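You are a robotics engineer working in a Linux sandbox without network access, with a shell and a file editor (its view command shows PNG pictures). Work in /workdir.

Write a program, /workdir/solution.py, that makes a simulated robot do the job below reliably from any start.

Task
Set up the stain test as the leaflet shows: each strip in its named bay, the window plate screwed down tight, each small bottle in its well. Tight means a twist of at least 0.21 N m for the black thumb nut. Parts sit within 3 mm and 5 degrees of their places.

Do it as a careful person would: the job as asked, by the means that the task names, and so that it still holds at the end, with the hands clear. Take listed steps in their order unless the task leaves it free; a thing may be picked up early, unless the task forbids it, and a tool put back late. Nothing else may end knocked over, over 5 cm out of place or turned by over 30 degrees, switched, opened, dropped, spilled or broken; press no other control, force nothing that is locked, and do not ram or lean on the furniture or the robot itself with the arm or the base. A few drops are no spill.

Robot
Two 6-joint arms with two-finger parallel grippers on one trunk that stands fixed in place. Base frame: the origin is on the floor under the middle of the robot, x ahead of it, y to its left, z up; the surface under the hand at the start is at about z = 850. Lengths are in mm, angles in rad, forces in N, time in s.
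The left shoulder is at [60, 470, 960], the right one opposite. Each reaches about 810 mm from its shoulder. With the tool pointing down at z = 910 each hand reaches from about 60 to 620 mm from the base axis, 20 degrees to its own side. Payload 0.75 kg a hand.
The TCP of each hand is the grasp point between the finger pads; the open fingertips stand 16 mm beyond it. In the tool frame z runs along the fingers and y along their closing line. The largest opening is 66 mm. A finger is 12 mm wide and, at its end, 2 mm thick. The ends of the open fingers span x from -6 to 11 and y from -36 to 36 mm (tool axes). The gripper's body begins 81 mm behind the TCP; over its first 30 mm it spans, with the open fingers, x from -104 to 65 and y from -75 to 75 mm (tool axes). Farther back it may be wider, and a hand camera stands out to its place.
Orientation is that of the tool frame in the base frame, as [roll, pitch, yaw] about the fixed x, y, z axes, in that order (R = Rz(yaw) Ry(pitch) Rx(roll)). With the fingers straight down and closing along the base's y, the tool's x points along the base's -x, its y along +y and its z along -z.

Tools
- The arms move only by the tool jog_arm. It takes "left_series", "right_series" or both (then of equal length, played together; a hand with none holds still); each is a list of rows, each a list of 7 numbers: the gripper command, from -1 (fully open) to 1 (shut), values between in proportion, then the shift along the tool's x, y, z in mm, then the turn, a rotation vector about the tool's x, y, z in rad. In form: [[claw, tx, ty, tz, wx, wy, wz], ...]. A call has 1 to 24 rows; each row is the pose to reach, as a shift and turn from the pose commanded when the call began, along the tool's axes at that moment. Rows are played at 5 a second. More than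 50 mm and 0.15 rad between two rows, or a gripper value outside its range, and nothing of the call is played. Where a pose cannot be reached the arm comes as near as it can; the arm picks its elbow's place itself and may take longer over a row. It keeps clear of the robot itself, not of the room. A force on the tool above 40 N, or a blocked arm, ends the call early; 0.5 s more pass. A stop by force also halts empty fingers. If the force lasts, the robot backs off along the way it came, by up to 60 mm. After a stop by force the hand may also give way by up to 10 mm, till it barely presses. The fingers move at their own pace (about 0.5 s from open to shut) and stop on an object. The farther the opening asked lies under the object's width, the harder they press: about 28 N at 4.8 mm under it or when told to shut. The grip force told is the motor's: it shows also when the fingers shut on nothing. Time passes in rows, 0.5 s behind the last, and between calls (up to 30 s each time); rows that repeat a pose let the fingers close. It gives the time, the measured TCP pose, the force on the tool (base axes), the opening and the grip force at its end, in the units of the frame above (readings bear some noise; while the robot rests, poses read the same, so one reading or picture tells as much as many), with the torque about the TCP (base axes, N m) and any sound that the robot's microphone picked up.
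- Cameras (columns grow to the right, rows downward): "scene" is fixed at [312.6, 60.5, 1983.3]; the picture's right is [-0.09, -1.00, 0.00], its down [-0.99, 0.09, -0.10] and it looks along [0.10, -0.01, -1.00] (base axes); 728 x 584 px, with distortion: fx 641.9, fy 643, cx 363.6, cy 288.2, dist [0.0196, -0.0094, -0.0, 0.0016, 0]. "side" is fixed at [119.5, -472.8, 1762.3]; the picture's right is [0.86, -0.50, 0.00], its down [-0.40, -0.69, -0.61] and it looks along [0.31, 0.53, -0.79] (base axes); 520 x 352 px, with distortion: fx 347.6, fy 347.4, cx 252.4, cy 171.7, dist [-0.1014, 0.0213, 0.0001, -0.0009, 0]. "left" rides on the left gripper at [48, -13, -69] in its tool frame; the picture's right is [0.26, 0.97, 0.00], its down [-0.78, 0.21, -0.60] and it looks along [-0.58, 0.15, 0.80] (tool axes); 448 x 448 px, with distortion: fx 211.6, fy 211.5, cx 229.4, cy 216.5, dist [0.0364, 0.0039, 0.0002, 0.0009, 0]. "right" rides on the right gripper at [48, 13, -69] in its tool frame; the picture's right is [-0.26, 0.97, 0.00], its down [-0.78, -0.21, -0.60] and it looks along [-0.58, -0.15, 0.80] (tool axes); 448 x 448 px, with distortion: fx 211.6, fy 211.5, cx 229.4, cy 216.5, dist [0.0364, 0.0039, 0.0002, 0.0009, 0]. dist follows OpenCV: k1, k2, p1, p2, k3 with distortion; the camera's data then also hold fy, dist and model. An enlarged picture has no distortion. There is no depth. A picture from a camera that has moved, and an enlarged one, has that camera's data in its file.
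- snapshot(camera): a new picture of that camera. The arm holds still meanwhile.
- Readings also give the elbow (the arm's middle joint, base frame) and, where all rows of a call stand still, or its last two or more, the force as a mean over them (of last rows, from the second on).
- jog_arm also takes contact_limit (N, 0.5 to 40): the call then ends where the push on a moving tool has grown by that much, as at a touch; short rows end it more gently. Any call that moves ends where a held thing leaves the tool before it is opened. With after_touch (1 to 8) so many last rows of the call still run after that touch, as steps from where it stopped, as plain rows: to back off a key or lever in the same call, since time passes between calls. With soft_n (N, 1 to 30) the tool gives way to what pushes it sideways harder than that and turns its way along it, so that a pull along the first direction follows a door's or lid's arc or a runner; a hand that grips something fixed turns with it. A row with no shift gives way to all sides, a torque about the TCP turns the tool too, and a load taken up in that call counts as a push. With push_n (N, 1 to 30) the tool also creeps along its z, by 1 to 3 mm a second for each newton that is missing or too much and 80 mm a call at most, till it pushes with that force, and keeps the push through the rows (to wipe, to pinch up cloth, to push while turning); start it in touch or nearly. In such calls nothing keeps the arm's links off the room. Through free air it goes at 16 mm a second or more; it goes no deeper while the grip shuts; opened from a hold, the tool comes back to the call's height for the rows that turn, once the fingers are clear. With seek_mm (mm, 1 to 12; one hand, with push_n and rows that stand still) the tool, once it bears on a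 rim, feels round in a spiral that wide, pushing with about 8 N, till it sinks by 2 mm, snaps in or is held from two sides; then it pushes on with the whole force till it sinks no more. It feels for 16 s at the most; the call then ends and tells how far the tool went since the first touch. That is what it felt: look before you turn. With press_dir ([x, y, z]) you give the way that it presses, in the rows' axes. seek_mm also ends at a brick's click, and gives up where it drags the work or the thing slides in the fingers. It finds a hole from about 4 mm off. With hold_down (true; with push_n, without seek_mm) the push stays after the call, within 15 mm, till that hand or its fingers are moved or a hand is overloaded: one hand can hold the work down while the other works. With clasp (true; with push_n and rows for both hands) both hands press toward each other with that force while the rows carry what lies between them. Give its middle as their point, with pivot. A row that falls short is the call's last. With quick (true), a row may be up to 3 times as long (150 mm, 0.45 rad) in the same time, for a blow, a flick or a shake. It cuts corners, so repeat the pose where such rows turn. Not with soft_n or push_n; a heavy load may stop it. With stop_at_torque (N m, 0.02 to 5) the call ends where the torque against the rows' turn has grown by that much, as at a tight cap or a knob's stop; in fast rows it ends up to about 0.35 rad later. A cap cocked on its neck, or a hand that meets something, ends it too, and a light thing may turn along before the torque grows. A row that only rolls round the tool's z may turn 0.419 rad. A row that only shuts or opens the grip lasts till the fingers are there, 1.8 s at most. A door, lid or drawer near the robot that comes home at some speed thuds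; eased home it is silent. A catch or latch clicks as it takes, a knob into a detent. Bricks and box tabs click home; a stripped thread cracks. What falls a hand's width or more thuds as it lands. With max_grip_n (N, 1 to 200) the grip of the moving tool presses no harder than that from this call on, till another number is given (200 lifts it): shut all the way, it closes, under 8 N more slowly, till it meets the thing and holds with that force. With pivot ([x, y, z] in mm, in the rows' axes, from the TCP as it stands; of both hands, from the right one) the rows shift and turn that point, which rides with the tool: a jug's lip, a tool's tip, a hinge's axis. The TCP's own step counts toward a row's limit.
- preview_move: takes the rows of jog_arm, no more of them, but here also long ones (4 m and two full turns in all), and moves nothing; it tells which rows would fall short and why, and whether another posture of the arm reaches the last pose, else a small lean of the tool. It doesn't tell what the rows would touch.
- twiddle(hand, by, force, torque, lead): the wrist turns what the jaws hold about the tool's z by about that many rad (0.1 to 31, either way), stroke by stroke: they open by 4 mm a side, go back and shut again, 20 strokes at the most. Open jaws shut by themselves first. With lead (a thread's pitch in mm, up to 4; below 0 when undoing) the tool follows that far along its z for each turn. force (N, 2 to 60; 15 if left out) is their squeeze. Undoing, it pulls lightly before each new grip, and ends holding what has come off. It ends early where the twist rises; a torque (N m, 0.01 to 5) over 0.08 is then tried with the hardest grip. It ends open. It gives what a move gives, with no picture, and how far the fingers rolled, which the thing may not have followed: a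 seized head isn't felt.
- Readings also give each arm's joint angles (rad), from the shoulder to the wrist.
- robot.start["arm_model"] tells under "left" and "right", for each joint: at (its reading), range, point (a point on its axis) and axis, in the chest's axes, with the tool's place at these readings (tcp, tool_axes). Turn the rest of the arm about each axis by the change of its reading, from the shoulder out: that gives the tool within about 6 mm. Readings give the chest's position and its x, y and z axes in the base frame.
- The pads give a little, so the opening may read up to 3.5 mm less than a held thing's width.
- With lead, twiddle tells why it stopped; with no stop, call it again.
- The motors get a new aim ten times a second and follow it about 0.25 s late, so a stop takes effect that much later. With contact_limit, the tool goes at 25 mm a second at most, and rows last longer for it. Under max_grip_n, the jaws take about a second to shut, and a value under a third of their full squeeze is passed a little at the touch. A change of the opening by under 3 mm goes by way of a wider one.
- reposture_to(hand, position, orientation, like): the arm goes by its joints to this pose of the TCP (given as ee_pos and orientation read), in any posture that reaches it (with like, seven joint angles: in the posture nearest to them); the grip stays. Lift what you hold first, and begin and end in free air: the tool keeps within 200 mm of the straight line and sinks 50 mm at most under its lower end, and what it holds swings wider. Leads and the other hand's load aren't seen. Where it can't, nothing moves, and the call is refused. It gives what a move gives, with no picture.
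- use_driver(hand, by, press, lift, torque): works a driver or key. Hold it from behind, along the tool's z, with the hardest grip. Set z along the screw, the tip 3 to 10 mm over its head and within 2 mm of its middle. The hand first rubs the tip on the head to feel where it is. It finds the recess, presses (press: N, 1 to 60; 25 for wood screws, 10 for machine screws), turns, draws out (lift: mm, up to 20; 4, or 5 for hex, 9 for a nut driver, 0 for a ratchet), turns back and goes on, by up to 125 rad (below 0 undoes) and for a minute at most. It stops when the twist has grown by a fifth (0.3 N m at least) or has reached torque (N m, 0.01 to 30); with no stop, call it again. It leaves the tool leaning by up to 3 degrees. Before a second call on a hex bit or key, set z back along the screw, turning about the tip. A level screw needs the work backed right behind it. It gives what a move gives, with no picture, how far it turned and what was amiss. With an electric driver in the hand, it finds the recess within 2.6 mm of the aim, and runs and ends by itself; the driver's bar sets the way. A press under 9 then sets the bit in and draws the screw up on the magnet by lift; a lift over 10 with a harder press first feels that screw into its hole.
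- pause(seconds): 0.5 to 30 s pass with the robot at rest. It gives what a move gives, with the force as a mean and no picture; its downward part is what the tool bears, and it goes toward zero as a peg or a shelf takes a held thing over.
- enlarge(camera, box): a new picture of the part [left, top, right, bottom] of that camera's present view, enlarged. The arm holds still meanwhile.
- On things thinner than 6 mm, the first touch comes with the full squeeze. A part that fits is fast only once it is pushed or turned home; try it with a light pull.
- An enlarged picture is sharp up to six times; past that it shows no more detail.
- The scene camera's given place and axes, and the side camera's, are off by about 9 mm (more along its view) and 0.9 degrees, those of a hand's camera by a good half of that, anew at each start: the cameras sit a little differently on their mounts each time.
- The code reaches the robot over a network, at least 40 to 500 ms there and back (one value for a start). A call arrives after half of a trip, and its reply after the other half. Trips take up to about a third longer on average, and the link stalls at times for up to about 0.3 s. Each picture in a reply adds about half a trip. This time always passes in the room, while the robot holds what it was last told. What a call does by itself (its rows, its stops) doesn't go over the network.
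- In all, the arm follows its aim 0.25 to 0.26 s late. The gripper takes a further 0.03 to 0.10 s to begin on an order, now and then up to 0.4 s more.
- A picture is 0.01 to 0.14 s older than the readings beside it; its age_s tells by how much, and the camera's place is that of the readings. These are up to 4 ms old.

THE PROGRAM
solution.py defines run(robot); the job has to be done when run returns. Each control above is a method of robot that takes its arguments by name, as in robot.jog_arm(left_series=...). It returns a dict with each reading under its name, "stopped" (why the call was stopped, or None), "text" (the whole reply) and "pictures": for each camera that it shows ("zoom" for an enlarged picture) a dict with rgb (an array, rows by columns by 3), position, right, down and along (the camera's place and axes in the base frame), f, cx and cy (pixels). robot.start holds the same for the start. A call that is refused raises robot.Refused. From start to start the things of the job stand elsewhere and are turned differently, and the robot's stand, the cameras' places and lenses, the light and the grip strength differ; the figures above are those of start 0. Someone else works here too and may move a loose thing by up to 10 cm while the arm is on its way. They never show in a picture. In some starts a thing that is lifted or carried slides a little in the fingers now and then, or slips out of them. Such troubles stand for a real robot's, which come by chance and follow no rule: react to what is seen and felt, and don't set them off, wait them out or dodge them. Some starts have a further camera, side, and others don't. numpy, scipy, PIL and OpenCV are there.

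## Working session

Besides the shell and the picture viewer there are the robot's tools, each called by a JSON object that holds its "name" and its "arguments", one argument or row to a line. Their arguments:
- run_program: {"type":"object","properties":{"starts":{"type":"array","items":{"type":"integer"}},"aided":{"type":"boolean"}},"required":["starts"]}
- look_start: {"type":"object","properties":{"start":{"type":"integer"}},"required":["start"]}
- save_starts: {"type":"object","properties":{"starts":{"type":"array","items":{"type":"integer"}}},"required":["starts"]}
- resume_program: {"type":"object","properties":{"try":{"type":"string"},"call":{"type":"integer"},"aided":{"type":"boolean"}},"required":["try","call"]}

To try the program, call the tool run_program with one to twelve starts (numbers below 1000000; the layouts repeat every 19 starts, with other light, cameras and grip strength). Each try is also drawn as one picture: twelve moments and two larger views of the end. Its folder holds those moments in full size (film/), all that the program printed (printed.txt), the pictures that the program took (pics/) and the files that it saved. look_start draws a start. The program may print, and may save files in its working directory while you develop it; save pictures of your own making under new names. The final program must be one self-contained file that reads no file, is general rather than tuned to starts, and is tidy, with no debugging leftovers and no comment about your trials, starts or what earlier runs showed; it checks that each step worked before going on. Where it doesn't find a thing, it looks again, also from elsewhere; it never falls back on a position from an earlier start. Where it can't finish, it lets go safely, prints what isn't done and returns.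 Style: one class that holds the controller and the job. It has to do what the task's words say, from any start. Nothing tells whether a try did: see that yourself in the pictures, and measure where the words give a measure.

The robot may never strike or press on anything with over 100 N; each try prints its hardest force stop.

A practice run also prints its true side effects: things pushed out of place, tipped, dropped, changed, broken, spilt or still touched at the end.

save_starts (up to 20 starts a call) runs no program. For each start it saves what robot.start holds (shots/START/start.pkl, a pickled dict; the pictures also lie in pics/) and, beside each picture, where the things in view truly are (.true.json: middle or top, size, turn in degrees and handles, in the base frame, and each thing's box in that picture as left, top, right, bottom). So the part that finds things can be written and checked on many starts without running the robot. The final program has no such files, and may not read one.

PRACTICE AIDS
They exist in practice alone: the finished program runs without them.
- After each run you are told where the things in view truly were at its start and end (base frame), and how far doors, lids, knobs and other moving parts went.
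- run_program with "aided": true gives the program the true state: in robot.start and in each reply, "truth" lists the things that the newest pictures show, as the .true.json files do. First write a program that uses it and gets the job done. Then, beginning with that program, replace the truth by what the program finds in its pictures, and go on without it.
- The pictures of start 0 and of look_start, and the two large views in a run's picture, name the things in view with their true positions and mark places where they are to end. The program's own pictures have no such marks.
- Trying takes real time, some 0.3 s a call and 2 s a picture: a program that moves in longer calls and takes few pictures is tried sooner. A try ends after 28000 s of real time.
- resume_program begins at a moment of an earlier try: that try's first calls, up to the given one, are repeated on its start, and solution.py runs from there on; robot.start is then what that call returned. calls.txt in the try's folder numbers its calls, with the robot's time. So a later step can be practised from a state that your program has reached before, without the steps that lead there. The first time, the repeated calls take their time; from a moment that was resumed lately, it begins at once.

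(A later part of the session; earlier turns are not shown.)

```bash
cd /workdir && cat src/h0_head.py src/h1_move.py src/h2_see.py
```

```text
# ---------------------------------------------------------------- the controller and the job

# For each joint: half the band in which friction holds it, the least step worth making, the size of a free step
# (rad), its stiffness (N mm a rad) and how far a radian of it moves the hand (mm).
BAND = np.array([2.5, 19, 5, 1.5, 1.5, 1]) / 1000
SLACK = np.array([0.8, 2.5, 3, 1.5, 1.5, 2]) / 1000
EASE = np.array([10, 6, 8, 15, 15, 20]) / 1000
STIFFNESS = np.array([80, 100, 220, 12, 35, 10]) * 1000.0
LEVERS = np.array([650, 650, 500, 300, 300, 280])
PARKED = {hand: np.array([-1.6 * side, -0.47, 1.87, 0, 1.72, 0]) for hand, side in SIDE.items()}
STANDING = spread([0.5, 0.5, 0.01], [0.01, 0.01, 0.15])


class Setback(Exception):
    """A step did not go as planned."""


class Blocked(Setback):
    """No arm can get at a thing."""


class StainTest:
    def __init__(self, robot):
        self.robot, self.reading = robot, robot.start
        self.arms = [self.new_arm(hand) for hand in HANDS]
        self.plank, self.rest = make_thing("plank", plank_shape()), make_thing("plate rest", rest_shape())
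        self.plate = make_thing("window plate", plate_shape(), flat(0, 0, STRIP_TOP, np.pi / 2), 2, low=-2.5,
                                offsets=(-12, 0, 12), depth=17, let_fall=5, allowance=10)
        self.strips = [make_thing(f"{material} strip", strip_shape(material), flat(0, y, PLANK_TOP), 2, low=9,
                                  offsets=(-28, -14, 0, 14, 28), rolls=(0, -8, 8, -15, 15), depth=5, allowance=2.3)
                       for material, y in BAYS.items()]
        self.nuts = [make_thing("thumb nut", nut_shape(), None, 10, low=5, most_lean=45, depth=NUT_DROP, allowance=3.5)
                     for _ in range(2)]
        self.bottles = [make_thing(f"{sauce} bottle", bottle_shape(colour), flat(*at, PLANK_TOP), 24, low=58,
                                   most_lean=70, depth=16, allowance=8)
                        for sauce, (colour, at) in zip(("ketchup", "mustard"), WELLS.items())]
        self.loose = [self.plate, *self.bottles, *self.strips, *self.nuts]
        self.bench, self.bare, self.camera_fixes, self.screwed_down = [], None, {}, False
        self.random = np.random.default_rng(0)

    def new_arm(self, hand):
        T = forward(hand, self.joints(hand))
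        mount = inv(T) @ make_view(self.reading["pictures"][hand]).pose
        return Record(hand=hand, errors=np.zeros(30), cov=np.diag(ERROR_SPREAD ** 2), seen_at=self.joints(hand),
                      given_mount=mount, mount=mount, aim=T, bias=np.array([0, -20, -2, 0, 0, 0]) / 1000,
                      grip=-1.0, load=None, in_hand=None, calibrated=False)

    # ------------------------------------------------------------ readings

    def call(self, name, **arguments):
        try:
            reply = getattr(self.robot, name)(**arguments)
        except self.robot.Refused as refusal:
            raise Setback(f"the robot refused {name}: {refusal}") from None
        if "left_ee_pos" in reply:
            self.reading = reply
        return reply

    def joints(self, hand):
        """The motors' angles, from the tool's pose, which is read more finely than they are."""
        R = Rotation.from_euler("xyz", self.reading[hand + "_orientation"]).as_matrix()
        return inverse(hand, frame(R, self.reading[hand + "_ee_pos"]))

    def tool(self, arm):
        return true_tool(arm, self.joints(arm.hand))

    def opening(self, arm):
        return self.reading[arm.hand + "_gripper_width"]

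    def lead(self, arm):
        """How far the joints' aims lie ahead of the joints."""
        return inverse(arm.hand, arm.aim) - self.joints(arm.hand)

    def holder(self, thing):
        return next((arm for arm in self.arms if arm.load is thing), None)

    def pose_of(self, thing):
        arm = self.holder(thing)
        return self.tool(arm) @ arm.in_hand if arm else thing.pose

    def known(self, *but):
        things = [self.plank, self.rest, *self.loose]
        return [t for t in things if t.pose is not None and not any(t is other for other in but)]

    # ------------------------------------------------------------ moving

    def send(self, arm, aims, hold=1, **options):
        """Plays the tool's aims as rows. Tells whether a stop on torque ended them; other stops are setbacks."""
        rows, last = [], arm.aim
        for aim in aims:
            step = gap(last, aim)
            n = int(max(norm(step[:3]) / 48, norm(step[3:]) / 0.145)) + 1
            rows += [blend(last, aim, (i + 1) / n) for i in range(n)]
            last = aim
        rows += [last] * hold
        while rows:
            count = 24 if len(rows) <= 24 else 20
            part, rows = rows[:count], rows[count:]
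            series = [np.r_[arm.grip, T[:3, 3], rot_log(T[:3, :3])].tolist() for T in inv(arm.aim) @ part]
            stopped = self.call("jog_arm", **{arm.hand + "_series": series}, **options)["stopped"]
            arm.aim = forward(arm.hand, self.joints(arm.hand)) if stopped else part[-1]
            if stopped and "stop_at_torque" in options and "torque" in stopped:
                return True
            if stopped:
                raise Setback(f"the {arm.hand} arm was stopped: {stopped}")
        return False

    def anchor(self, arm):
        """Sets the arm's aim anew where it stands, so that the program and the robot agree on it."""
        aim = forward(arm.hand, self.joints(arm.hand) + arm.bias)
        self.call("reposture_to", hand=arm.hand, position=aim[:3, 3].tolist(),
                  orientation=Rotation.from_matrix(aim[:3, :3]).as_euler("xyz").tolist(),
                  like=list(self.reading[arm.hand + "_joint angles"]))
        arm.aim = aim

    def grip(self, arm, opening):
        arm.grip = grip_for(opening)
        self.send(arm, [], hold=2)

    def swing(self, arm, postures):
        """Goes by the joints through postures."""
        aims, last, q = [], inverse(arm.hand, arm.aim), self.joints(arm.hand)
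        for posture in postures:
            goal = posture + arm.bias + BAND * np.sign(posture - q)
            n = int(np.abs((goal - last) * LEVERS).max() / 38) + 1
            aims += list(forward(arm.hand, np.linspace(last, goal, n + 1)[[*range(1, n + 1), n]]))
            last, q = goal, posture
        self.send(arm, aims)
        if np.abs(self.lead(arm) - arm.bias).max() > 0.08:
            raise Setback(f"the {arm.hand} arm did not get where it was sent")

    def line(self, arm, *poses, step=8, push=None, free=True, **options):
        """Goes straight through poses, each joint's aim leading it by its friction; with push, bearing with that force."""
        last = q = self.joints(arm.hand)
        lead, aims, start = self.lead(arm) if push is None else arm.bias, [], self.tool(arm)
        for T in poses:
            d = gap(start, T)
            n = int(max(norm(d[:3]), 200 * norm(d[3:])) / step) + 1
            for goal in motor_angles(arm, np.array([blend(start, T, (i + 1) / n) for i in range(n)])):
                if leeway(goal).min() < -0.1:
                    raise Setback(f"the {arm.hand} arm can't reach that far")
                moves = np.abs(goal - last) > SLACK
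                lead, last = np.where(moves, arm.bias + BAND * np.sign(goal - last), lead), np.where(moves, goal, last)
                if push is None:
                    aims.append(last + lead)
                else:
                    lead[1], last = arm.bias[1] + BAND[1], goal
                    aims.append(last + lead + jacobian(arm.hand, goal)[:3].T @ push / STIFFNESS)
            start = T
        tight = self.send(arm, forward(arm.hand, np.array(aims)), **options)
        if free and push is None:
            self.learn(arm, lead, last != q)
        return tight

    def learn(self, arm, expected, moved):
        """Corrects each joint's bias from where it came to rest in free air."""
        lead, at_edge = self.lead(arm), np.abs(expected - arm.bias) > 0.95 * BAND
        bias = arm.bias + 0.7 * np.where(at_edge & moved, lead - expected, 0)
        arm.bias = np.clip(np.clip(bias, lead - 1.3 * BAND - 0.002, lead + 1.3 * BAND + 0.002), -0.06, 0.06)

    def settle(self, arm, T, mm=1.0, deg=0.5, tries=3, step=10):
        """Goes straight to T and trims the joints till the tool is that near it."""
        self.line(arm, T, step=step)
        scale = np.array([mm, mm, max(mm, 2), max(deg, 1) * DEG, max(deg, 1) * DEG, deg * DEG])
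        for _ in range(tries):
            q, miss = self.joints(arm.hand), gap(self.tool(arm), T) / scale
            if np.abs(miss).max() < 1:
                break
            J = jacobian(arm.hand, q) / scale[:, None]
            change = np.linalg.solve(J.T @ J + np.diag(1 / EASE ** 2), J.T @ miss)
            moves, lead = np.abs(change) > SLACK, arm.bias + BAND * np.sign(change)
            self.send(arm, [forward(arm.hand, q + np.where(moves, change + lead, self.lead(arm)))])
            self.learn(arm, lead, moves)

    def raised(self, arm, T, height):
        """The pose above T from which the shoulder alone brings the tool down to it."""
        q = motor_angles(arm, T)
        q[1] += height / jacobian(arm.hand, q)[2, 1]
        return true_tool(arm, q)

    def rise(self, arm, height=RISE):
        """Lifts the tool straight up, as far as the arm reaches."""
        T = self.tool(arm)
        up = shifted(T, height * UP)
        if leeway(motor_angles(arm, up)).min() < 0:
            up = self.raised(arm, T, height)
        lead = np.where(np.arange(6) == 1, arm.bias - BAND, self.lead(arm))
        self.send(arm, [forward(arm.hand, self.joints(arm.hand) + lead)])
        self.line(arm, up, step=12)

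    def obstacles(self, arm, *but, margin=0.0):
        """What an arm has to keep clear of: shapes, poses and margins."""
        other = next(a for a in self.arms if a is not arm)
        centres, radii = arm_balls(other, self.joints(other.hand)[None], self.tool(other)[None], OPENING)
        bodies = self.bench + [(block((centres[0] - radii[:, None]).min(0), (centres[0] + radii[:, None]).max(0)), np.eye(4))]
        bodies += [(block(at - [80, 80, 200], at + [80, 80, 40]), np.eye(4)) for at in SHOULDER.values()]
        return ([(shape, pose, margin) for shape, pose in bodies]
                + [(t.shape, t.pose, margin + (0 if t.mounted or t is self.plank else 3))
                   for t in self.known(arm.load, *but)])

    def detours(self, start, goal):
        """Ways between two postures, as lists of postures between them, the shorter ones first."""
        def lifted(q, by, scatter=0.0):
            q = q + by * np.array([0, -1.2, 0.5, 0, 0.7, 0]) + scatter * self.random.normal(size=6) * [1, 0.5, 1, 1, 1, 1]
            return np.clip(q, JOINT_LOW + 0.05, JOINT_HIGH - 0.05)

        yield []
        for by in (0.08, 0.16, 0.26, 0.4, 0.6):
            yield from ([lifted((start + goal) / 2, by)], [lifted(start, by)], [lifted(goal, by)],
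                        [lifted(start, by), lifted(goal, by)])
        for by in np.linspace(0.1, 0.6, 80):
            yield [lifted(q, by * self.random.uniform(0.3, 1), by / 3) for q in (start, (start + goal) / 2, goal)]

    def travel(self, arm, goal):
        """Goes to a posture by a way on which the arm and its load keep their distance from everything."""
        start, effects = self.joints(arm.hand), error_effects(arm, goal)[:3]
        doubt = 2 * np.sqrt(np.linalg.eigvalsh(effects @ arm.cov @ effects.T)[-1])
        obstacles = self.obstacles(arm, margin=max(0.0, doubt - 10))
        load = apply(arm.in_hand, arm.load.outline) if arm.load else np.zeros((0, 3))
        best, least = None, np.inf
        for between in self.detours(start, goal):
            way = [start, *between, goal]
            q = np.vstack([np.linspace(a, b, int(np.abs((b - a) * LEVERS).max() / 18) + 2) for a, b in zip(way, way[1:])])
            centres, radii = arm_balls(arm, q, true_tool(arm, q), self.opening(arm), load)
            room = gaps(centres, radii, obstacles)
            wanted = np.minimum(22, np.min([room[i] + 0.25 * norm(centres - centres[i], axis=-1) for i in (0, -1)], 0))
            short = (wanted - room).max()
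            if short < least:
                best, least = way[1:], short
            if short < 2:
                break
        if least > 12:
            raise Setback(f"no clear way for the {arm.hand} arm")
        self.swing(arm, best)

    def park(self, arm):
        if np.abs(self.joints(arm.hand) - PARKED[arm.hand]).max() > 0.1:
            self.travel(arm, PARKED[arm.hand])

    # ------------------------------------------------------------ seeing

    def backdrop(self, *but):
        """The bodies that may hide a thing or lie behind it in a picture."""
        return ([(t.shape, self.pose_of(t)) for t in self.known(*but)] + self.bench[:1]
                + [(finger_shape(self.opening(arm)), self.tool(arm)) for arm in self.arms])

    def hand_view(self, arm):
        """A picture from the hand at rest. The arm's local errors grow unsure with the way gone since the last one."""
        for _ in range(4):
            view, q = make_view(self.call("snapshot", camera=arm.hand)["pictures"][arm.hand]), self.joints(arm.hand)
            if norm((forward(arm.hand, q) @ arm.given_mount - view.pose)[:3, 3]) < 1.2:
                break
            self.call("pause", seconds=0.6)
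        keep, scale = np.exp(-np.abs((q - arm.seen_at) * LEVERS).sum() / 800), np.ones(30)
        scale[LOCAL], arm.seen_at = keep, q
        arm.errors, arm.cov = arm.errors * scale, arm.cov * np.outer(scale, scale)
        arm.cov[LOCAL, LOCAL] += np.diag(ERROR_SPREAD[LOCAL] ** 2) * (1.05 - keep ** 2)
        view.pose = self.tool(arm) @ arm.mount
        return view

    def relocate(self, thing, pose):
        if thing is self.plank:
            for part in self.loose:
                if part.mounted:
                    part.pose = pose @ inv(thing.pose) @ part.pose
        thing.pose = pose

    def observe(self, arm, view, thing, cov):
        """Fits a thing in the hand's picture, and shares what is amiss between its pose and the arm's errors."""
        T, centre = self.tool(arm), thing.pose[:3, 3]
        J = move_twist(T[:3, 3], centre) @ error_effects(arm, self.joints(arm.hand))
        both = cov + J @ arm.cov @ J.T
        parts = [thing] + [strip for strip in self.strips if strip.mounted and thing is self.plank]
        found = fit([view], [(part.shape, part.pose) for part in parts], self.backdrop(*parts), centre, both)
        if found.share < 0.55 or found.count < 15:
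            return False
        gain, seen = arm.cov @ J.T @ inv(both), inv(found.D @ thing.pose) @ T
        arm.errors, arm.cov = arm.errors - gain @ found.twist, arm.cov - gain @ (both - found.cov) @ gain.T
        self.relocate(thing, motion(cov @ inv(both) @ found.twist, centre) @ thing.pose)
        arm.errors[LOCAL] += gap(self.tool(arm), thing.pose @ seen)
        view.pose = self.tool(arm) @ arm.mount
        return True

    def see_plank(self, arm):
        view = self.hand_view(arm)
        if not any(self.observe(arm, view, self.plank, scale * STANDING) for scale in (1, 400)):
            raise Setback("the plank is not where it was")
        return view

    def see_load(self, arm, view):
        """Measures how the load lies between the pads, where it can only slide and pivot; small moves are likelier."""
        T, best, most = self.tool(arm), None, 0.45
        for slide, pivot, handicap in ((0.4, 0.4, 0), (2, 3, 0.1), (7, 12, 0.15)):
            found = fit([view], [(arm.load.shape, T @ arm.in_hand)], self.backdrop(arm.load), T[:3, 3],
                        turned(spread([slide, 0.15, slide], [0.15, pivot, 0.15]), T[:3, :3]))
            if found.share - handicap > most:
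                best, most = found, found.share - handicap
            if most > 0.8:
                break
        if best:
            arm.in_hand = inv(T) @ best.D @ T @ arm.in_hand
        return bool(best)

    def look_at(self, arm, target, distance, turn=0.0):
        """Brings the hand's camera to face target from that far or farther, the hand turned by about turn."""
        away = target - SHOULDER[arm.hand]
        ways = np.array(list(product(np.arange(-45, 46, 15), np.arange(-20, 31, 10)))) * DEG
        T = np.array([frame(rot_z(np.arctan2(away[1], away[0]) + yaw) @ rot([0, -lean, 0]) @ DOWN) for yaw, lean in ways])
        for distance in np.arange(distance, 450, 40):
            poses = shifted(T, target - T[:, :3, :3] @ apply(arm.mount, [0, 0, distance]))
            cost = strain(arm, poses) + crowding(arm, poses, OPENING, self.obstacles(arm, margin=distance / 10), [0])
            if np.isfinite(cost.min()):
                return self.travel(arm, motor_angles(arm, poses[(cost + ((ways[:, 0] - turn) / 0.3) ** 2).argmin()]))
        raise Setback(f"the {arm.hand} hand can't get a view")

    def see_fingers(self, arm):
        """Learns from the fingers in its picture where the hand's camera really sits."""
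        view, fingers = self.hand_view(arm), finger_shape(self.opening(arm))
        best, most = None, 0.75
        for depth in (0, 6, -6, 12, -12, 18, -18):
            view.pose = arm.given_mount @ flat(0, 0, depth)
            found = fit([view], [(fingers, np.eye(4))], [], view.pose[:3, 3], spread(4.5, 0.35))
            if found.share > most:
                best, most = inv(found.D) @ view.pose, found.share
            if most > 0.9:
                break
        if best is None:
            raise Setback(f"the {arm.hand} camera does not show the fingers clearly")
        arm.mount = best

    def calibrate(self, arm):
        """Learns an arm's errors from three looks at the plank."""
        for y, distance, turn in ((110, 320, self.random.uniform(-0.2, 0.2)), (60, 230, 0.6), (130, 190, -0.6)):
            self.look_at(arm, apply(self.plank.pose, [0, SIDE[arm.hand] * y, PLANK_TOP]), distance, turn)
            if arm.mount is arm.given_mount:
                self.see_fingers(arm)
            self.see_plank(arm)
        arm.calibrated = True
        self.park(arm)

    def guesses(self, view, tint, thing, others):
        """Poses at which a view may show a thing: where it last was, and where its colour lies."""
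        if thing.pose is not None:
            yield thing.pose
        marks = marks_of(tint, thing.material)
        if thing is self.plank:
            marks = np.max([marks, marks_of(tint, "red"), marks_of(tint, "yellow"), 0.6 * marks_of(tint, "black")], 0)
        else:
            marks = marks * ~covered(view, others)
        part = thing.shape[0]
        z = TABLE + self.rest.size[2] * (thing is self.plate)
        for _, x, y, yaw in footprints(view, marks, 2 * part.half[:2], z + part.centre[2] + np.array([0, part.half[2]]), table_top(self.bare)):
            yield from (flat(x, y, z, yaw + turn) for turn in ((0, np.pi) if thing is self.plank else (0,)))

    def search(self, view, tint, thing, others):
        """The pose that best explains a thing's colour and outline in a view, or None."""
        cov = spread([6, 6, 15], [0.7, 0.7, 4]) if thing is self.plank else spread([5, 5, 0.1], [0.1, 0.1, 6])
        best, most = None, 0.55
        for pose in self.guesses(view, tint, thing, others):
            found = fit([view], [(thing.shape, pose)], others, pose[:3, 3], cov, tries=2)
            if found.share > most:
                best, most = found.D @ pose, found.share
            if most > 0.82:
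                break
        return best

    def fixed_view(self, camera):
        """A picture from a fixed camera, and its tints. The plank tells the first time where the camera really sits."""
        view = make_view(self.call("snapshot", camera=camera)["pictures"][camera])
        view.pose, tint = self.camera_fixes.get(camera, np.eye(4)) @ view.pose, tints(view)
        if self.bare is None:
            self.bare = bare_table(view, tint)
        if camera not in self.camera_fixes:
            seen = self.search(view, tint, self.plank, [])
            if seen is None:
                raise Setback(f"the {camera} camera does not show the plank")
            if self.plank.pose is None:
                self.plank.pose = flat(*seen[:2, 3], TABLE, yaw_of(seen))
            self.camera_fixes[camera] = self.plank.pose @ inv(seen)
            view.pose = self.camera_fixes[camera] @ view.pose
        if not self.bench:
            self.bench = bench(self.plank.pose, leaflet_offset(view, tint, self.plank.pose))
        return view, tint

    def other_views(self):
        """Pictures of the table from elsewhere than above: from the side, if there is such a camera, and from the hands."""
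        if "side" in self.robot.start["pictures"]:
            yield self.fixed_view("side")
        for arm in self.arms:
            for x, y in ((-60, 130), (-60, 400), (100, 350)):
                self.look_at(arm, apply(self.plank.pose, [x, SIDE[arm.hand] * y, 0]), 370)
                view = self.hand_view(arm)
                yield view, tints(view)
            self.park(arm)

    def survey(self):
        """Parks the arms and finds the plank and every loose thing from above, or else from elsewhere."""
        for arm in self.arms:
            self.park(arm)
        view, tint = self.fixed_view("scene")
        self.bare = bare_table(view, tint)
        seen = self.search(view, tint, self.plank, [(t.shape, t.pose) for t in self.loose if t.mounted])
        if seen is not None and norm((seen - self.plank.pose)[:2, 3]) + 200 * abs(yaw_of(seen @ inv(self.plank.pose))) > 9:
            self.relocate(self.plank, flat(*seen[:2, 3], TABLE, yaw_of(seen)))
        missing = [thing for thing in self.loose if not thing.mounted and not self.find(view, tint, thing)]
        for view, tint in self.other_views() if missing else ():
            missing = [thing for thing in missing if not self.find(view, tint, thing)]
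            if not missing:
                break
        if missing:
            raise Setback(f"the {missing[0].name} is not to be seen")

    def find(self, view, tint, thing):
        thing.pose = self.search(view, tint, thing, self.backdrop(thing))
        if thing is self.plate and thing.pose is not None and abs(thing.pose[2, 3] - TABLE - self.rest.size[2]) < 3:
            self.rest.pose = shifted(thing.pose, -self.rest.size[2] * UP)
        return thing.pose is not None
```

```bash
cd /workdir && cat src/h3_plan.py src/h4_carry.py src/h5_screw.py src/h6_job.py
```

```text
    # ------------------------------------------------------------ planning carries

    def spots(self, thing, near):
        """Poses at which a thing can be set down for a while, at those places on the table that near picks."""
        cells = TABLE_GRID[::7, ::7][self.bare[::7, ::7] > thing.width / 2 + 8]
        yaws = np.arange(24 // len(thing.variants)) * 15 * DEG
        poses = np.array([flat(x, y, TABLE, yaw) for x, y in cells[near(cells)] for yaw in yaws]).reshape(-1, 4, 4)
        points = thing.outline[:, :2] @ np.swapaxes(poses[:, :2, :2], 1, 2) + poses[:, None, :2, 3]
        room = ndimage.map_coordinates(self.bare, np.moveaxis((points - TABLE_GRID[0, 0]) / CELL, -1, 0), order=0)
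        return list(poses[room.min(1) > 12])

    def hand_over_spots(self, thing):
        """Where both arms may reach a thing: on the table, or for a strip also on the plate while that waits."""
        spots = self.spots(thing, lambda cells: np.max([norm(cells - at[:2], axis=1) for at in SHOULDER.values()], 0) < 760)
        plate = self.plate.pose
        if thing.material in BAYS and not self.plate.mounted and tilt_of(plate) < 2 * DEG:
            spots += [plate @ flat(x, 0, self.plate.size[2]) for x in range(-75, 76, 15)]
        return spots

    def finger_room(self, thing, pose):
        """How wide the fingers open for a thing at a pose: on the plank there is little room."""
        return min(OPENING, thing.width + (10 if pose[2, 3] > TABLE + 30 else 22))

    def plan(self, thing, ends, spots=None):
        """The next carry of a thing toward one of the ends, or None. A hard carry is weighed against
        chains of carries in which the thing is set down and taken anew."""
        holder, grasps, grasp_costs, rolls = self.holder(thing), thing.grasps, thing.grasp_costs, thing.rolls
        if holder:
            grasps, grasp_costs, rolls = np.r_[grasps, [inv(holder.in_hand)]], np.r_[grasp_costs, 0], rolls[:0]
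        starts = [thing.pose @ motion(np.r_[0, 0, 15 * abs(roll), roll, 0, 0], 12 * UP) for roll in rolls]
        poses, ways = starts + ends + (spots or []), thing.variants[:, None] @ grasps
        nodes = np.split(np.arange(len(poses)), np.cumsum([len(starts), len(ends)]))
        costs = np.array([[work_strain(arm, pose @ ways) + grasp_costs / 2 for arm in self.arms] for pose in poses])
        costs[nodes[0]] += (rolls[:, None, None, None] / (7 * DEG)) ** 2
        costs[nodes[1]] *= 1.5
        obstacles, checked = [self.obstacles(arm, thing) for arm in self.arms], set()
        unchecked = set(nodes[0]) | {nodes[1][0]}
        while unchecked:
            for node, i in product(unchecked, range(2)):
                at, possible = thing.pose if node < len(starts) else poses[node], np.isfinite(costs[node, i])
                if possible.any():
                    costs[node, i][possible] += crowding(self.arms[i], poses[node] @ ways[possible], self.finger_room(thing, at),
                                                         obstacles[i] + [(thing.shape, at, 0)], leave=3 * bool(holder))
            checked |= unchecked
            best = costs.min(2).reshape(len(poses), -1)
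            paid = best[nodes[0]].min(0, initial=np.inf)
            if holder:
                paid[(HANDS.index(holder.hand) + 1) * len(grasps) - 1] = 0
            total, carries = cheapest_chain(best, paid, nodes[1], nodes[2])
            unchecked = {node for _, node in carries} - checked if np.isfinite(total) else set()
        if spots is None and total > EXTRA_CARRY + 2 + 3 * bool(holder):
            return self.plan(thing, ends, self.hand_over_spots(thing))
        if not np.isfinite(total):
            return None
        (way, end), (i, g) = carries[0], divmod(carries[0][0], len(grasps))
        variant = lambda node: thing.variants[costs[node, i, :, g].argmin()]
        carry = Record(arm=self.arms[i], grasp=grasps[g], target=poses[end] @ variant(end), last=len(carries) == 1,
                       total=total, count=len(carries))
        if not holder:
            start = best[nodes[0], way].argmin()
            carry.pose, carry.tool = thing.pose @ variant(start), poses[start] @ variant(start) @ grasps[g]
        return carry

    # ------------------------------------------------------------ taking and placing

    def back_off(self, thing):
        """How far the empty hand comes in along its fingers, so as to start clear of the thing."""
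        return max(BACK_OFF, thing.size[2] - 65)

    def take(self, thing, carry):
        """Goes to a thing, looks, grips and lifts it. Tells whether it has it; if not, the carry needs a new plan."""
        arm, thing.pose = carry.arm, carry.pose
        G, opening = inv(thing.pose) @ carry.tool, self.finger_room(thing, thing.pose)
        arm.grip = grip_for(opening)
        self.travel(arm, motor_angles(arm, standoff(arm, carry.tool, self.back_off(thing))))
        cov = spread([3, 3, 0.3], [0.2, 0.2, (2, 10, 0.1)[(len(thing.variants) > 2) + (len(thing.variants) > 10)]])
        if not self.observe(arm, self.hand_view(arm), thing, cov):
            raise Setback(f"the {thing.name} is not where it was")
        T = (thing.pose @ G)[None]
        cost = work_strain(arm, T) + crowding(arm, T, opening, self.obstacles(arm, thing), leave=2)
        if not np.isfinite(cost[0]) or norm((T[0] - carry.tool)[:3, 3]) > 20:
            return False
        self.settle(arm, shifted(T[0], RISE * UP), mm=2.5, deg=1.5, tries=2, step=20)
        self.settle(arm, T[0], mm=1.5, deg=0.8, tries=2)
        if not self.observe(arm, self.hand_view(arm), thing, cov):
            raise Setback(f"the {thing.name} has gone from between the fingers")
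        if norm(gap(self.tool(arm), thing.pose @ G)[:3]) > 3.5:
            self.settle(arm, thing.pose @ G, mm=1.5, deg=0.8, tries=2)
        self.grip(arm, 0)
        if not -4 < self.opening(arm) - thing.width < 3:
            raise Setback(f"the fingers did not close on the {thing.name}")
        planned = inv(carry.grasp)
        arm.in_hand = motion(gap(planned, inv(self.tool(arm)) @ thing.pose) * [1, 0, 1, 0, 1, 0], planned[:3, 3]) @ planned
        arm.load = thing
        self.rise(arm, RISE + 10)
        self.see_load(arm, self.hand_view(arm))
        return True

    def release(self, arm):
        """Lets go of the load and lifts the hand off it."""
        thing = arm.load
        thing.pose, arm.load = self.pose_of(thing), None
        self.grip(arm, self.finger_room(thing, thing.pose))
        T = self.tool(arm)
        self.rise(arm)
        self.line(arm, standoff(arm, T, self.back_off(thing)), step=20)

    def hover(self, arm, target):
        """Brings the load above target and looks at the plank and at how the load lies in the fingers."""
        self.travel(arm, motor_angles(arm, standoff(arm, target @ inv(arm.in_hand), 15)))
        self.settle(arm, shifted(target @ inv(arm.in_hand), (RISE - 5) * UP), mm=2, deg=1, tries=1)

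    def set_down(self, arm, target):
        """Sets the load down on a level surface for a while."""
        thing = arm.load
        self.hover(arm, target)
        view = self.hand_view(arm)
        self.see_load(arm, view)
        self.observe(arm, view, self.plate if target[2, 3] > TABLE + 5 else self.plank, STANDING)
        T = target @ inv(arm.in_hand)
        self.settle(arm, self.raised(arm, T, 10), mm=2, deg=1, tries=2)
        self.line(arm, T, push=-2.5 * UP, step=3, hold=2)
        self.release(arm)
        thing.pose = flat(*thing.pose[:2, 3], target[2, 3], yaw_of(thing.pose))

    def misfit(self, thing, pose):
        """How far a thing's base is from its place on the plank: sideways, and upward at its highest corner."""
        local = inv(self.plank.pose @ thing.place) @ pose
        base = thing.corners[thing.corners[:, 2] < 7] * [1, 1, 0]
        return norm(local[:2, 3]), apply(local, base)[:, 2].max()

    def seat_strip(self, arm, target, x, y):
        """Dips one corner of a strip into its bay, slides it into the bay's corner and lays it flat."""
        dipped = motion(np.r_[0, 0, 0, -4 * y, 2 * x, 0] * DEG, np.array([50.0 * x, 25 * y, 0]))
        at = lambda inward, lean=np.eye(4): target @ flat(inward * x, inward * y, 0) @ lean @ inv(arm.in_hand)
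        self.settle(arm, self.raised(arm, at(-2.5, dipped), 11), deg=0.4)
        self.line(arm, at(-2.5, dipped), push=-2 * UP, step=3)
        self.line(arm, at(4.5, dipped), at(4.5), at(1), push=-2.5 * UP, step=1.5, hold=0)
        self.line(arm, at(0), push=-5 * UP, step=1.5, hold=2)

    def lower_into(self, arm, target, depth):
        """Lowers the load by depth past the edge that guides it to target, circling where it catches on that edge."""
        T = target @ inv(arm.in_hand)
        entry = shifted(T, depth * UP)
        self.settle(arm, self.raised(arm, entry, 7), mm=0.7, deg=0.25, tries=4)
        for radius in (0, 1.5, 3):
            circle = [shifted(entry, radius * np.array([np.cos(a), np.sin(a), 0])) for a in np.arange(11) * np.pi / 4]
            self.line(arm, *circle[:11 if radius else 1], push=-2.5 * UP, step=2, hold=2)
            if self.tool(arm)[2, 3] < entry[2, 3] - 3:
                break
        self.line(arm, T, push=-2.5 * UP, step=4, hold=2)

    def mount(self, arm, target):
        """Puts the load in its place on the plank, lets go and checks that it sits there."""
        thing, turn = arm.load, inv(self.plank.pose) @ target
        self.hover(arm, target)
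        view = self.see_plank(arm)
        for corner in ((1, 1), (-1, -1), (1, -1), (-1, 1)):
            self.see_load(arm, view)
            target = self.plank.pose @ turn
            if thing.material in BAYS:
                self.seat_strip(arm, target, *corner)
            else:
                self.lower_into(arm, target, thing.depth)
            self.see_load(arm, self.see_plank(arm))
            aside, above = self.misfit(thing, self.pose_of(thing))
            if aside < 5 and above < thing.allowance:
                break
            self.rise(arm, thing.depth + 12)
            view = self.see_plank(arm)
        else:
            raise Setback(f"the {thing.name} does not go into its place")
        self.release(arm)
        thing.pose = self.plank.pose @ thing.place @ flat(0, 0, 0, yaw_of(inv(self.plank.pose @ thing.place) @ thing.pose))
        self.check_seat(arm, thing)

    def check_seat(self, arm, thing):
        """Looks whether a thing sits in its place, by those of its edges that then stay in sight."""
        view, shape = self.see_plank(arm), upper_part(thing.shape, min(thing.depth + 1, thing.size[2] / 2))
        for mm, deg, needed in ((0.8, 0.8, 0.7), (4, 5, 0.5)):
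            found = fit([view], [(shape, thing.pose)], self.backdrop(thing), thing.pose[:3, 3], spread(mm, deg))
            if found.share > needed:
                aside, above = self.misfit(thing, found.D @ thing.pose)
                thing.mounted = aside < 3 and above < max(3, 0.3 * thing.depth)
                thing.pose = thing.pose if thing.mounted else found.D @ thing.pose
                return
        raise Setback(f"the {thing.name} is not seen in its place")

    def carry(self, thing, ends):
        """Takes a thing, or goes on with it, and brings it one carry nearer to one of the ends.

        Gives the last carry, with the thing still in the hand, or None where it was set down on the way."""
        if not self.holder(thing):
            self.survey()
        for _ in range(4):
            carry = self.plan(thing, ends)
            if carry is None:
                raise Blocked(f"no arm can carry the {thing.name}")
            if self.holder(thing):
                return carry
            for arm in self.arms:
                if arm is not carry.arm:
                    self.park(arm)
            self.take(thing, carry)
        raise Setback(f"the {thing.name} could not be taken")

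    def bring(self, thing):
        """Brings a thing to its place on the plank."""
        for _ in range(6):
            if thing.mounted:
                return
            try:
                carry = self.carry(thing, [shifted(self.plank.pose @ thing.place, thing.let_fall * UP)])
            except Blocked:
                self.make_room(thing)
                continue
            if carry.last:
                self.mount(carry.arm, carry.target)
            else:
                self.set_down(carry.arm, carry.target)
        if not thing.mounted:
            raise Setback(f"the {thing.name} does not sit in its place")

    def make_room(self, thing):
        """Moves the tallest close neighbour of a thing that no hand can get at."""
        away = lambda other: norm((other.pose - thing.pose)[:2, 3])
        near = [other for other in self.loose if other is not thing and not other.mounted and away(other) < 190]
        if not near or self.holder(thing):
            raise Setback(f"no arm can carry the {thing.name}")
        other = min(near, key=lambda other: away(other) - other.size[2] / 2)
        ends = self.spots(other, lambda cells: norm(cells - thing.pose[:2, 3], axis=1) > 190)
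        ends.sort(key=lambda end: norm((end - other.pose)[:2, 3]))
        carry = self.carry(other, ends[:1200 // len(other.variants)])
        self.set_down(carry.arm, carry.target)


    # ------------------------------------------------------------ screwing

    def plan_strokes(self, nut):
        """The arm, the grasp and the first and last heading for the best clockwise strokes on a nut."""
        headings = -np.arange(40) * FLAT / 4
        T = np.array([flat(*nut.pose[:3, 3], heading) for heading in headings])[:, None] @ nut.grasps
        best, least = None, np.inf
        for arm in self.arms:
            cost, q = strain(arm, T), motor_angles(arm, T)
            possible = np.isfinite(cost)
            if not possible.any():
                continue
            cost[possible] += crowding(arm, T[possible], NUT_OPENING, self.obstacles(arm, nut), lifts=[0])
            effort = np.abs(np.roll(q, -1, 0) - q) / (FLAT / 4)
            cost = np.where(effort.max(-1) < 3, cost + 2 * effort[..., :5].max(-1), np.inf)
            for first, flats in product(range(40), range(1, 6)):
                total = cost[np.arange(first - 1, first + 4 * flats + 1) % 40].max(0) + 8 / flats
                if total.min() < least:
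                    least = total.min()
                    best = Record(arm=arm, grasp=nut.grasps[total.argmin()], first=headings[first],
                                  last=headings[first] - flats * FLAT)
        if best is None:
            raise Setback("no arm can turn the thumb nut")
        return best

    def nip(self, arm, poses):
        """Turns the held nut on in small steps. It is tight once the twist is reached or forces the jaws apart."""
        narrowest, friction = self.opening(arm), 0.06 + 0.25 * (np.pi - tilt_of(poses[0]))
        for T in poses:
            self.line(arm, T, step=30, free=False)
            twist = self.reading[arm.hand + "_moment"][2] - friction
            narrowest = min(narrowest, self.opening(arm))
            if twist > TIGHT or (twist > TIGHT / 2 and self.opening(arm) > narrowest + 0.6):
                return True
        return False

    def screw(self, nut, turns):
        """Screws a nut down, stroke by stroke, till it has made so many turns in all or is tight."""
        for arm in self.arms:
            self.park(arm)
        plan = self.plan_strokes(nut)
        arm, arm.grip = plan.arm, grip_for(NUT_OPENING)
        at = lambda heading: flat(*nut.pose[:3, 3], heading) @ plan.grasp
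        arc = lambda a, b, step: [at(h) for h in np.linspace(a, b, int(abs(b - a) / step) + 2)[1:]]
        now = lambda near: near + wrap(yaw_of(self.tool(arm) @ inv(plan.grasp)) - near)
        on_flats = lambda: plan.first + 6 * DEG - (plan.first + 6 * DEG - yaw_of(nut.pose)) % FLAT
        self.travel(arm, motor_angles(arm, standoff(arm, at(on_flats()))))
        self.see_plank(arm)
        self.settle(arm, self.raised(arm, at(on_flats()), 20), mm=2, deg=1, tries=2)
        for stroke in range(150):
            start = on_flats()
            if stroke % 4 == 0:
                self.settle(arm, at(start), mm=1.5, deg=0.8)
                self.see_plank(arm)
                self.settle(arm, at(start), mm=1.5, deg=0.8)
            self.grip(arm, 0)
            if abs(self.opening(arm) - nut.width) > 3.5:
                nut.mounted = nut.turns > 1
                raise Setback("the fingers did not close on the thumb nut")
            nut.tight = nut.tight and self.nip(arm, arc(start, start - 12 * DEG, 3.1 * DEG))
            way = arc(now(start), min(plan.last, now(start)), 0.14)
            if not nut.tight and self.line(arm, *way, step=30, free=False, stop_at_torque=0.25):
                reached = now((start + plan.last) / 2)
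                nut.tight = self.nip(arm, arc(reached, max(reached - 24 * DEG, plan.last - 9 * DEG), 3.1 * DEG))
            end = now((start + plan.last) / 2)
            nut.turns += (start - end) / (2 * np.pi)
            nut.pose = flat(*nut.pose[:2, 3], TABLE + max(PLATE_TOP, STUD_TOP - NUT_DROP - THREAD_PITCH * nut.turns), end)
            self.grip(arm, NUT_OPENING)
            if nut.tight or nut.turns >= turns:
                break
            self.line(arm, *arc(end, on_flats(), 0.14), step=30)
        self.rise(arm)

    def tighten(self):
        """Runs one nut nearly down, so that the plate can't tip; then tightens both in turn till one no longer gives."""
        if not any(nut.tight for nut in self.nuts) and self.nuts[0].turns < RUN_DOWN:
            self.screw(self.nuts[0], RUN_DOWN)
        for nut in self.nuts[::-1] * 4:
            before = nut.turns
            self.screw(nut, max(before + 1, RUN_DOWN + 2.5))
            if not nut.tight:
                raise Setback("a thumb nut does not get tight")
            if nut.turns - before < 0.07 and all(nut.tight for nut in self.nuts):
                self.screwed_down = True
                return
        raise Setback("the thumb nuts keep giving")
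    # ------------------------------------------------------------ the job

    def get_ready(self):
        """Lifts the hands out of the way, finds the things and learns the arms' errors."""
        if self.plank.pose is None:
            for arm in self.arms:
                self.anchor(arm)
                self.swing(arm, [np.r_[self.joints(arm.hand)[0], PARKED[arm.hand][1:]], PARKED[arm.hand]])
        self.survey()
        for arm in self.arms:
            if not arm.calibrated:
                self.calibrate(arm)

    def bring_nut(self):
        """Sets a loose nut on the nearest free stud."""
        taken = [nut.place[1, 3] for nut in self.nuts if nut.mounted]
        places = [flat(0, y, STUD_TOP - NUT_DROP) for y in (STUD_Y, -STUD_Y) if y not in taken]
        nuts = [nut for nut in self.nuts if self.holder(nut)] or [nut for nut in self.nuts if not nut.mounted]
        nut, place = min(product(nuts, places), key=lambda pair: norm((self.pose_of(pair[0]) - self.plank.pose @ pair[1])[:2, 3]))
        nut.place, nut.turns, nut.tight = place, 0.0, False
        self.bring(nut)

    def steps_left(self):
        """What is still to do, in the leaflet's order: the words for each step and the call that does it."""
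        place = lambda things: [(f"the {t.name} is not in its place", partial(self.bring, t)) for t in things if not t.mounted]
        return ([("the hands are not calibrated", self.get_ready)] * (not all(arm.calibrated for arm in self.arms))
                + place([*self.strips, self.plate])
                + [("a thumb nut is not on its stud", self.bring_nut) for nut in self.nuts if not nut.mounted]
                + [("the window plate is not screwed down tight", self.tighten)] * (not self.screwed_down)
                + place(self.bottles))

    def recover(self):
        """Takes stock after a setback, and lifts the hands away from the work."""
        self.call("pause", seconds=1.0)
        for arm in self.arms:
            if np.abs(self.joints(arm.hand) - PARKED[arm.hand]).max() < 0.1 or self.plank.pose is None:
                continue
            self.anchor(arm)
            if arm.load and self.opening(arm) < arm.load.width - 6:
                arm.load.pose, arm.load = self.pose_of(arm.load), None
            if not arm.load and arm.grip > 0.9:
                self.grip(arm, self.opening(arm) + 12)
            self.rise(arm)
        if not any(arm.load for arm in self.arms) and self.plank.pose is not None:
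            self.survey()

    def withdraw(self):
        """Sets down whatever a hand still holds, and parks the arms."""
        for arm in self.arms:
            with suppress(Setback):
                if arm.load:
                    spots = self.spots(arm.load, lambda cells: norm(cells - self.tool(arm)[:2, 3], axis=1) < 300)
                    self.set_down(arm, self.carry(arm.load, spots).target)
            with suppress(Setback):
                self.park(arm)

    def do_job(self):
        setbacks = Counter()
        while steps := self.steps_left():
            words, step = steps[0]
            try:
                step()
            except Setback as setback:
                setbacks[words] += 1
                if setbacks[words] > 7:
                    print(f"Giving up: {setback}.")
                    break
                print(f"Trying again: {setback}.")
                with suppress(Setback):
                    self.recover()
        self.withdraw()
        print("\n".join(f"Not done: {words}." for words, _ in steps) or "The stain test is set up.")


def run(robot):
    StainTest(robot).do_job()
```

```bash
cd /workdir && cat src/z_wrap.py; cat dev.py off.py fake.py t2.py; cat lg.sh mk.sh e.py env.sh
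```

```text
# ======== development only
import pickle,time,sys
np.set_printoptions(precision=1,suppress=True,linewidth=200)
def fmt(t): return np.r_[t[:3],t[3:]/DEG]
_fit=fit; LAST=[None]
def fit(views,bodies,others,centre,cov,tries=3):
    r=_fit(views,bodies,others,centre,cov,tries); LAST[0]=(r,views[0],[(s,r.D@p) for s,p in bodies],others,views[0].pose.copy()); return r
class Dev(StainTest):
    n=0; truth={}; depth=0
    def say(s,*a): print('#%d t%.0f'%(s.n,s.reading['time']),' '*s.depth,*a)
    def call(s,name,**k):
        r=super().call(name,**k); s.n+=1
        for t in r.get('truth',[]): s.truth[t['name']+('%d'%(t['centre'][2]>900)+'LR'[int(t['centre'][1]<s.plank.pose[1,3])] if 'nut' in t['name'] and s.plank.pose is not None else '')]=t
        x=[l for l in r['text'].split('\n') if not l.startswith(('left_','right_','chest','time','taken','truth')) and 'joints allow' not in l and 'of its own' not in l]
        if x: s.say('   |',' | '.join(x)[:250])
        return r
    def true(s,t):
        w=t.name.split(); w=w[0] if w[-1] in('strip','bottle') else 'window' if w[-1]=='plate' else w[-1]
        c=[x for k,x in s.truth.items() if w in k]
        if not c or 'stain test plank' not in s.truth: return ''
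        p=s.pose_of(t); x=min(c,key=lambda x:norm(np.array(x['centre'])-p[:3,3])); P=s.truth['stain test plank']
        return 'TRUE %s y%d t%d'%((np.array(x['centre'])-[*P['centre'][:2],850]).astype(int).tolist(),x['yaw'],x['tilt'])
    def snap(s,tag,k=1.3):
        r,v,B,O,pose=LAST[0]; keep=v.pose; v.pose=pose
        im=cv2.resize(v.rgb[...,::-1],None,fx=k,fy=k,interpolation=cv2.INTER_CUBIC); t0=time.process_time()
        e=outline_samples(v,B,O,250)
        if len(e.points):
            o,m,_,_=find_edges(v,e,np.eye(4),4)
            for p,oo,mm in zip(project(v,e.points)[0],o,m):
                cv2.circle(im,tuple(int(x) for x in np.round(((p+.5)*k-.5)*16)),18,(0,255,0) if abs(oo)<1.3 and mm>2 else (0,0,255),-1,cv2.LINE_AA,4)
        v.pose=keep; cv2.imwrite('d%03d_%s.jpg'%(s.n,tag.split()[0]),im)
    def res(s): r=LAST[0][0]; return '%s sh%.2f n%d'%(fmt(r.twist),r.share,r.count)
    def observe(s,arm,view,thing,cov):
        ok=super().observe(arm,view,thing,cov); s.say('see',thing.name[:7],s.res(),'' if ok else 'FAIL'); s.snap(thing.name); return ok
    def see_fingers(s,arm):
        super().see_fingers(arm); s.say('FINGERS',fmt(gap(arm.given_mount,arm.mount)),s.res())
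    def see_load(s,arm,view):
        ok=super().see_load(arm,view); s.say('load',s.res(),'' if ok else 'FAIL'); s.snap('load'); return ok
    def search(s,view,tint,thing,others):
        p=super().search(view,tint,thing,others)
        if p is None or thing.pose is None or norm((p-thing.pose)[:3,3])>3: s.say('search',thing.name[:7],None if p is None else (p[:3,3],round(yaw_of(p)/DEG),round(tilt_of(p)/DEG)),'sh%.2f'%LAST[0][0].share)
        return p
    def plan(s,thing,ends,spots=None):
        t0=time.process_time(); c=super().plan(thing,ends,spots)
        if spots is None: s.say('PLAN',thing.name,c and '%s n%d c%.1f lean %.0f off %.0f to %s'%(c.arm.hand,c.count,c.total,(180-tilt_of(c.grasp)/DEG)*np.sign(c.grasp[0,2]),apply(c.grasp,[4.8,0,9])[0],c.target[:3,3]),'%.1fs'%(time.process_time()-t0))
        return c
    def settle(s,arm,T,**k):
        n=s.n; super().settle(arm,T,**k); s.say('settle',s.n-n,fmt(gap(s.tool(arm),T)),'bias',(arm.bias*1000).round().astype(int))
    def swing(s,arm,ps):
        try: super().swing(arm,ps)
        finally: s.say('swing',arm.hand,len(ps),'miss',(1000*(ps[-1]-s.joints(arm.hand))).round().astype(int))
    def nip(s,arm,poses):
        n=s.n; s.log=[]; r=super().nip(arm,poses); s.say('NIP',r,'lean %.0f'%(180-tilt_of(poses[0])/DEG),' '.join(s.log)); return r
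    def line(s,arm,*p,**k):
        r=super().line(arm,*p,**k)
        if k.get('free')==False:
            x='%.2f/%.1f'%(s.reading[arm.hand+'_moment'][2],s.opening(arm)); s.log=getattr(s,'log',[])+[x]
            if 'stop_at_torque' in k: s.say('stroke',r,x,fmt(gap(s.tool(arm),p[-1]))[[0,1,2,5]])
        return r
    def screw(s,nut,t):
        try: super().screw(nut,t)
        finally: s.say('SCREW','%.2f'%nut.turns,nut.tight,s.true(nut))
    def plan_strokes(s,nut):
        p=super().plan_strokes(nut); s.say('PLAN strokes',p.arm.hand,'lean %.0f arc %.0f'%(180-tilt_of(p.grasp)/DEG,(p.first-p.last)/DEG)); return p
    def grip(s,arm,o):
        super().grip(arm,o); s.say('grip',o,s.opening(arm),s.reading[arm.hand+'_grasp_force'])
    def misfit(s,t,pose):
        m=super().misfit(t,pose); s.say('MISFIT',t.name[:7],'%.1f %.1f'%m,s.true(t)); return m
    def check_seat(s,arm,t):
        try: super().check_seat(arm,t)
        finally: s.say('SEAT',t.name,t.mounted,s.res()); s.snap('seat')
    def tighten(s):
        s.dump('tighten'); super().tighten()
    def survey(s):
        super().survey(); s.dump('survey')
    def dump(s,tag):
        pickle.dump({k:v for k,v in s.__dict__.items() if k not in('robot','reading')},open('s%03d.pkl'%s.n,'wb')); s.say('STATE',tag)
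    @classmethod
    def resumed(c,robot,path):
        s=c.__new__(c); s.__dict__.update(pickle.load(open(path,'rb'))); s.robot,s.reading=robot,robot.start; return s
def run(robot):
    import contextlib,traceback
    with open('log.txt','w',buffering=1) as f, contextlib.redirect_stdout(f):
        err=''
        try: experiment(robot)
        except Exception: err=traceback.format_exc(); print(err)
    print('\n'.join(err.split('\n')[-5:])[-300:])
import json,glob,pickle,os,time
import numpy as np
np.set_printoptions(precision=2,suppress=True,linewidth=200)
os.system('cat /workdir/src/[a-h]*.py > /tmp/all_%d.py'%os.getpid()); _f='/tmp/all_%d.py'%os.getpid(); exec(compile(open(_f).read(),_f,'exec'))
from mont import mont
def loadpic(f):
    p=json.load(open(f[:-4]+'.json')); p['rgb']=cv2.imread(f)[...,::-1].copy(); return p
def loadview(f): return make_view(loadpic(f))
def draw(view,bodies,others=(),k=2,im=None):
    if im is None: im=cv2.resize(view.rgb[...,::-1],None,fx=k,fy=k,interpolation=cv2.INTER_CUBIC)
    s=outline_samples(view,bodies,others)
    if len(s.points):
        o,m,_,_=find_edges(view,s,np.eye(4),4)
        for p,oo,mm in zip(project(view,s.points)[0],o,m):
            cv2.circle(im,tuple(int(v) for v in np.round(((p+.5)*k-.5)*16)),16,(0,255,0) if abs(oo)<1.3 and mm>2 else (0,0,255),-1,cv2.LINE_AA,4)
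    return im
def truth(s,cam='scene'):
    T={}
    for c in ('scene','side','left','right'):
        f=f'/workdir/shots/{s%19}/pics/000_{c}.true.json'
        for t in json.load(open(f))['things']:
            w=t['name'].split(); P=flat(*t['centre'][:2],t['foot_top_z'][0],t['yaw']*DEG+np.pi/2)
            if 'strip' in w: k=w[0]
            elif 'plank' in w: k='plank'
            elif 'rest' in w: k='rest'; P=P@flat(0,0,0,np.pi/2)
            elif 'plate' in w: k='plate'; P=P@flat(0,0,0,np.pi/2)
            elif 'leaflet' in w: k='leaflet'; P=flat(*t['centre'],t['yaw']*DEG+np.pi/2)
            elif 'nut' in w:
                P=P@flat(0,0,0,-np.pi/2); k='nut0' if 'nut0' not in T or norm(T['nut0'][:2,3]-P[:2,3])<5 else 'nut1'
            elif 'bottle' in w: k='red' if 'ketchup' in w else 'yellow'
            else: continue
            T[k]=P
    return T
from dev import *
def snaps(run):
    calls=[int(l.split()[0]) for l in open(f'{run}/calls.txt') if l.strip().endswith('snapshot')]
    pics=sorted((f for f in glob.glob(f'{run}/pics/*.png') if not os.path.basename(f).startswith('000')),key=lambda f:int(os.path.basename(f).split('_')[0]))
    return dict(zip(calls[-len(pics):],pics))
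def at_call(run,n,state,opening=60):
    j=StainTest.__new__(StainTest); j.__dict__.update(pickle.load(open(f'{run}/s{state:03d}.pkl','rb'))); f=snaps(run)[n]
    v=loadview(f); hand=f.split('_')[-1][:-4]; j.reading={}
    for a in j.arms:
        F=v.pose@inv(a.given_mount) if a.hand==hand else forward(a.hand,PARKED[a.hand])
        j.reading.update({a.hand+'_ee_pos':F[:3,3],a.hand+'_orientation':Rotation.from_matrix(F[:3,:3]).as_euler('xyz'),a.hand+'_gripper_width':opening})
    arm=j.arms[HANDS.index(hand)]; v.pose=j.tool(arm)@arm.mount
    return j,arm,v
from dev import *
class Fake:
    class Refused(Exception): pass
    def __init__(s,n): s.start=pickle.load(open(f'/workdir/shots/{n}/start.pkl','rb'))
def fake_job(s,ly=0):
    j=StainTest(Fake(s)); T=truth(s); j.reading=dict(j.reading)
    for a in j.arms:
        F=forward(a.hand,PARKED[a.hand]); j.reading[a.hand+'_ee_pos']=F[:3,3]; j.reading[a.hand+'_orientation']=Rotation.from_matrix(F[:3,:3]).as_euler('xyz'); a.cov*=.01
    j.plank.pose=T['plank']; j.rest.pose=T['rest']; j.plate.pose=T['plate']
    for t in j.strips+j.bottles: t.pose=T[t.material]
    for i,t in enumerate(j.nuts): t.pose=T['nut%d'%i]
    j.bench=bench(j.plank.pose,ly); return j
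def fake_bare(j):
    G=table_grid(TABLE+45); ob=[(t.shape,shifted(t.pose,[0,0,45-5-t.pose[2,3]+TABLE-6*(t.name=='thumb nut')]),0) for t in j.known()]+[(j.bench[0][0],shifted(j.bench[0][1],[0,0,45]),0)]
    free=(gaps(G,np.zeros(1),ob)>3)&(G[...,0]>j.plank.pose[0,3]-230)&(G[...,0]<j.plank.pose[0,3]+290)
    j.bare=CELL*ndimage.distance_transform_edt(free)
from fake import *
import sys
LY=[52,-16,72,80,-52,24,0,20,50,32,-16,-84,-20,-32,20,-108,12,-60,24]
for s in map(int,sys.argv[1:]):
    j=fake_job(s,LY[s]); out=[]; t0=time.time()
    j.nuts.sort(key=lambda n:-n.pose[1,3])
    for n,y in zip(j.nuts,(STUD_Y,-STUD_Y)): n.place=flat(0,y,STUD_TOP-NUT_DROP)
    for t in j.strips+[j.plate]+j.nuts+j.bottles:
        fake_bare(j)
        try:
            p=j.plan(t,[shifted(j.plank.pose@t.place,t.let_fall*UP)]); assert p; out.append('%s %s%d c%.0f l%.0f/%.0f '%(t.name[:3],p.arm.hand[0],p.count,p.total,180-tilt_of(p.tool)/DEG,180-tilt_of(p.grasp)/DEG))
        except AssertionError: out.append(t.name[:3]+' NONE')
        t.pose=j.plank.pose@t.place; t.mounted=True
    print(s,j.plank.pose[:2,3].astype(int),'|'.join(out),'%.0fs'%(time.time()-t0),flush=True)
# lg.sh RUN pattern [from] : filtered log
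f=$(ls -d runs/$1* | tail -1)/log.txt; grep -E "$2" $f | grep -v '^  ' | cut -c1-${W:-120} | tail -n +${3:-1} | head -${4:-70}; grep -A40 Traceback $f | grep -E 'in [a-z_]+$|^[A-Za-z]+.*:' | sed 's/.*, in /> /' | tr '\n' ' ' | cut -c1-500; echo
cat src/[a-h]*.py src/z_wrap.py e.py > solution.py; python -m py_compile solution.py
def experiment(robot):
    Dev(robot).do_job()
export MALLOC_MMAP_THRESHOLD_=1000000000 MALLOC_TRIM_THRESHOLD_=1000000000 OMP_NUM_THREADS=1 OPENBLAS_NUM_THREADS=1
```

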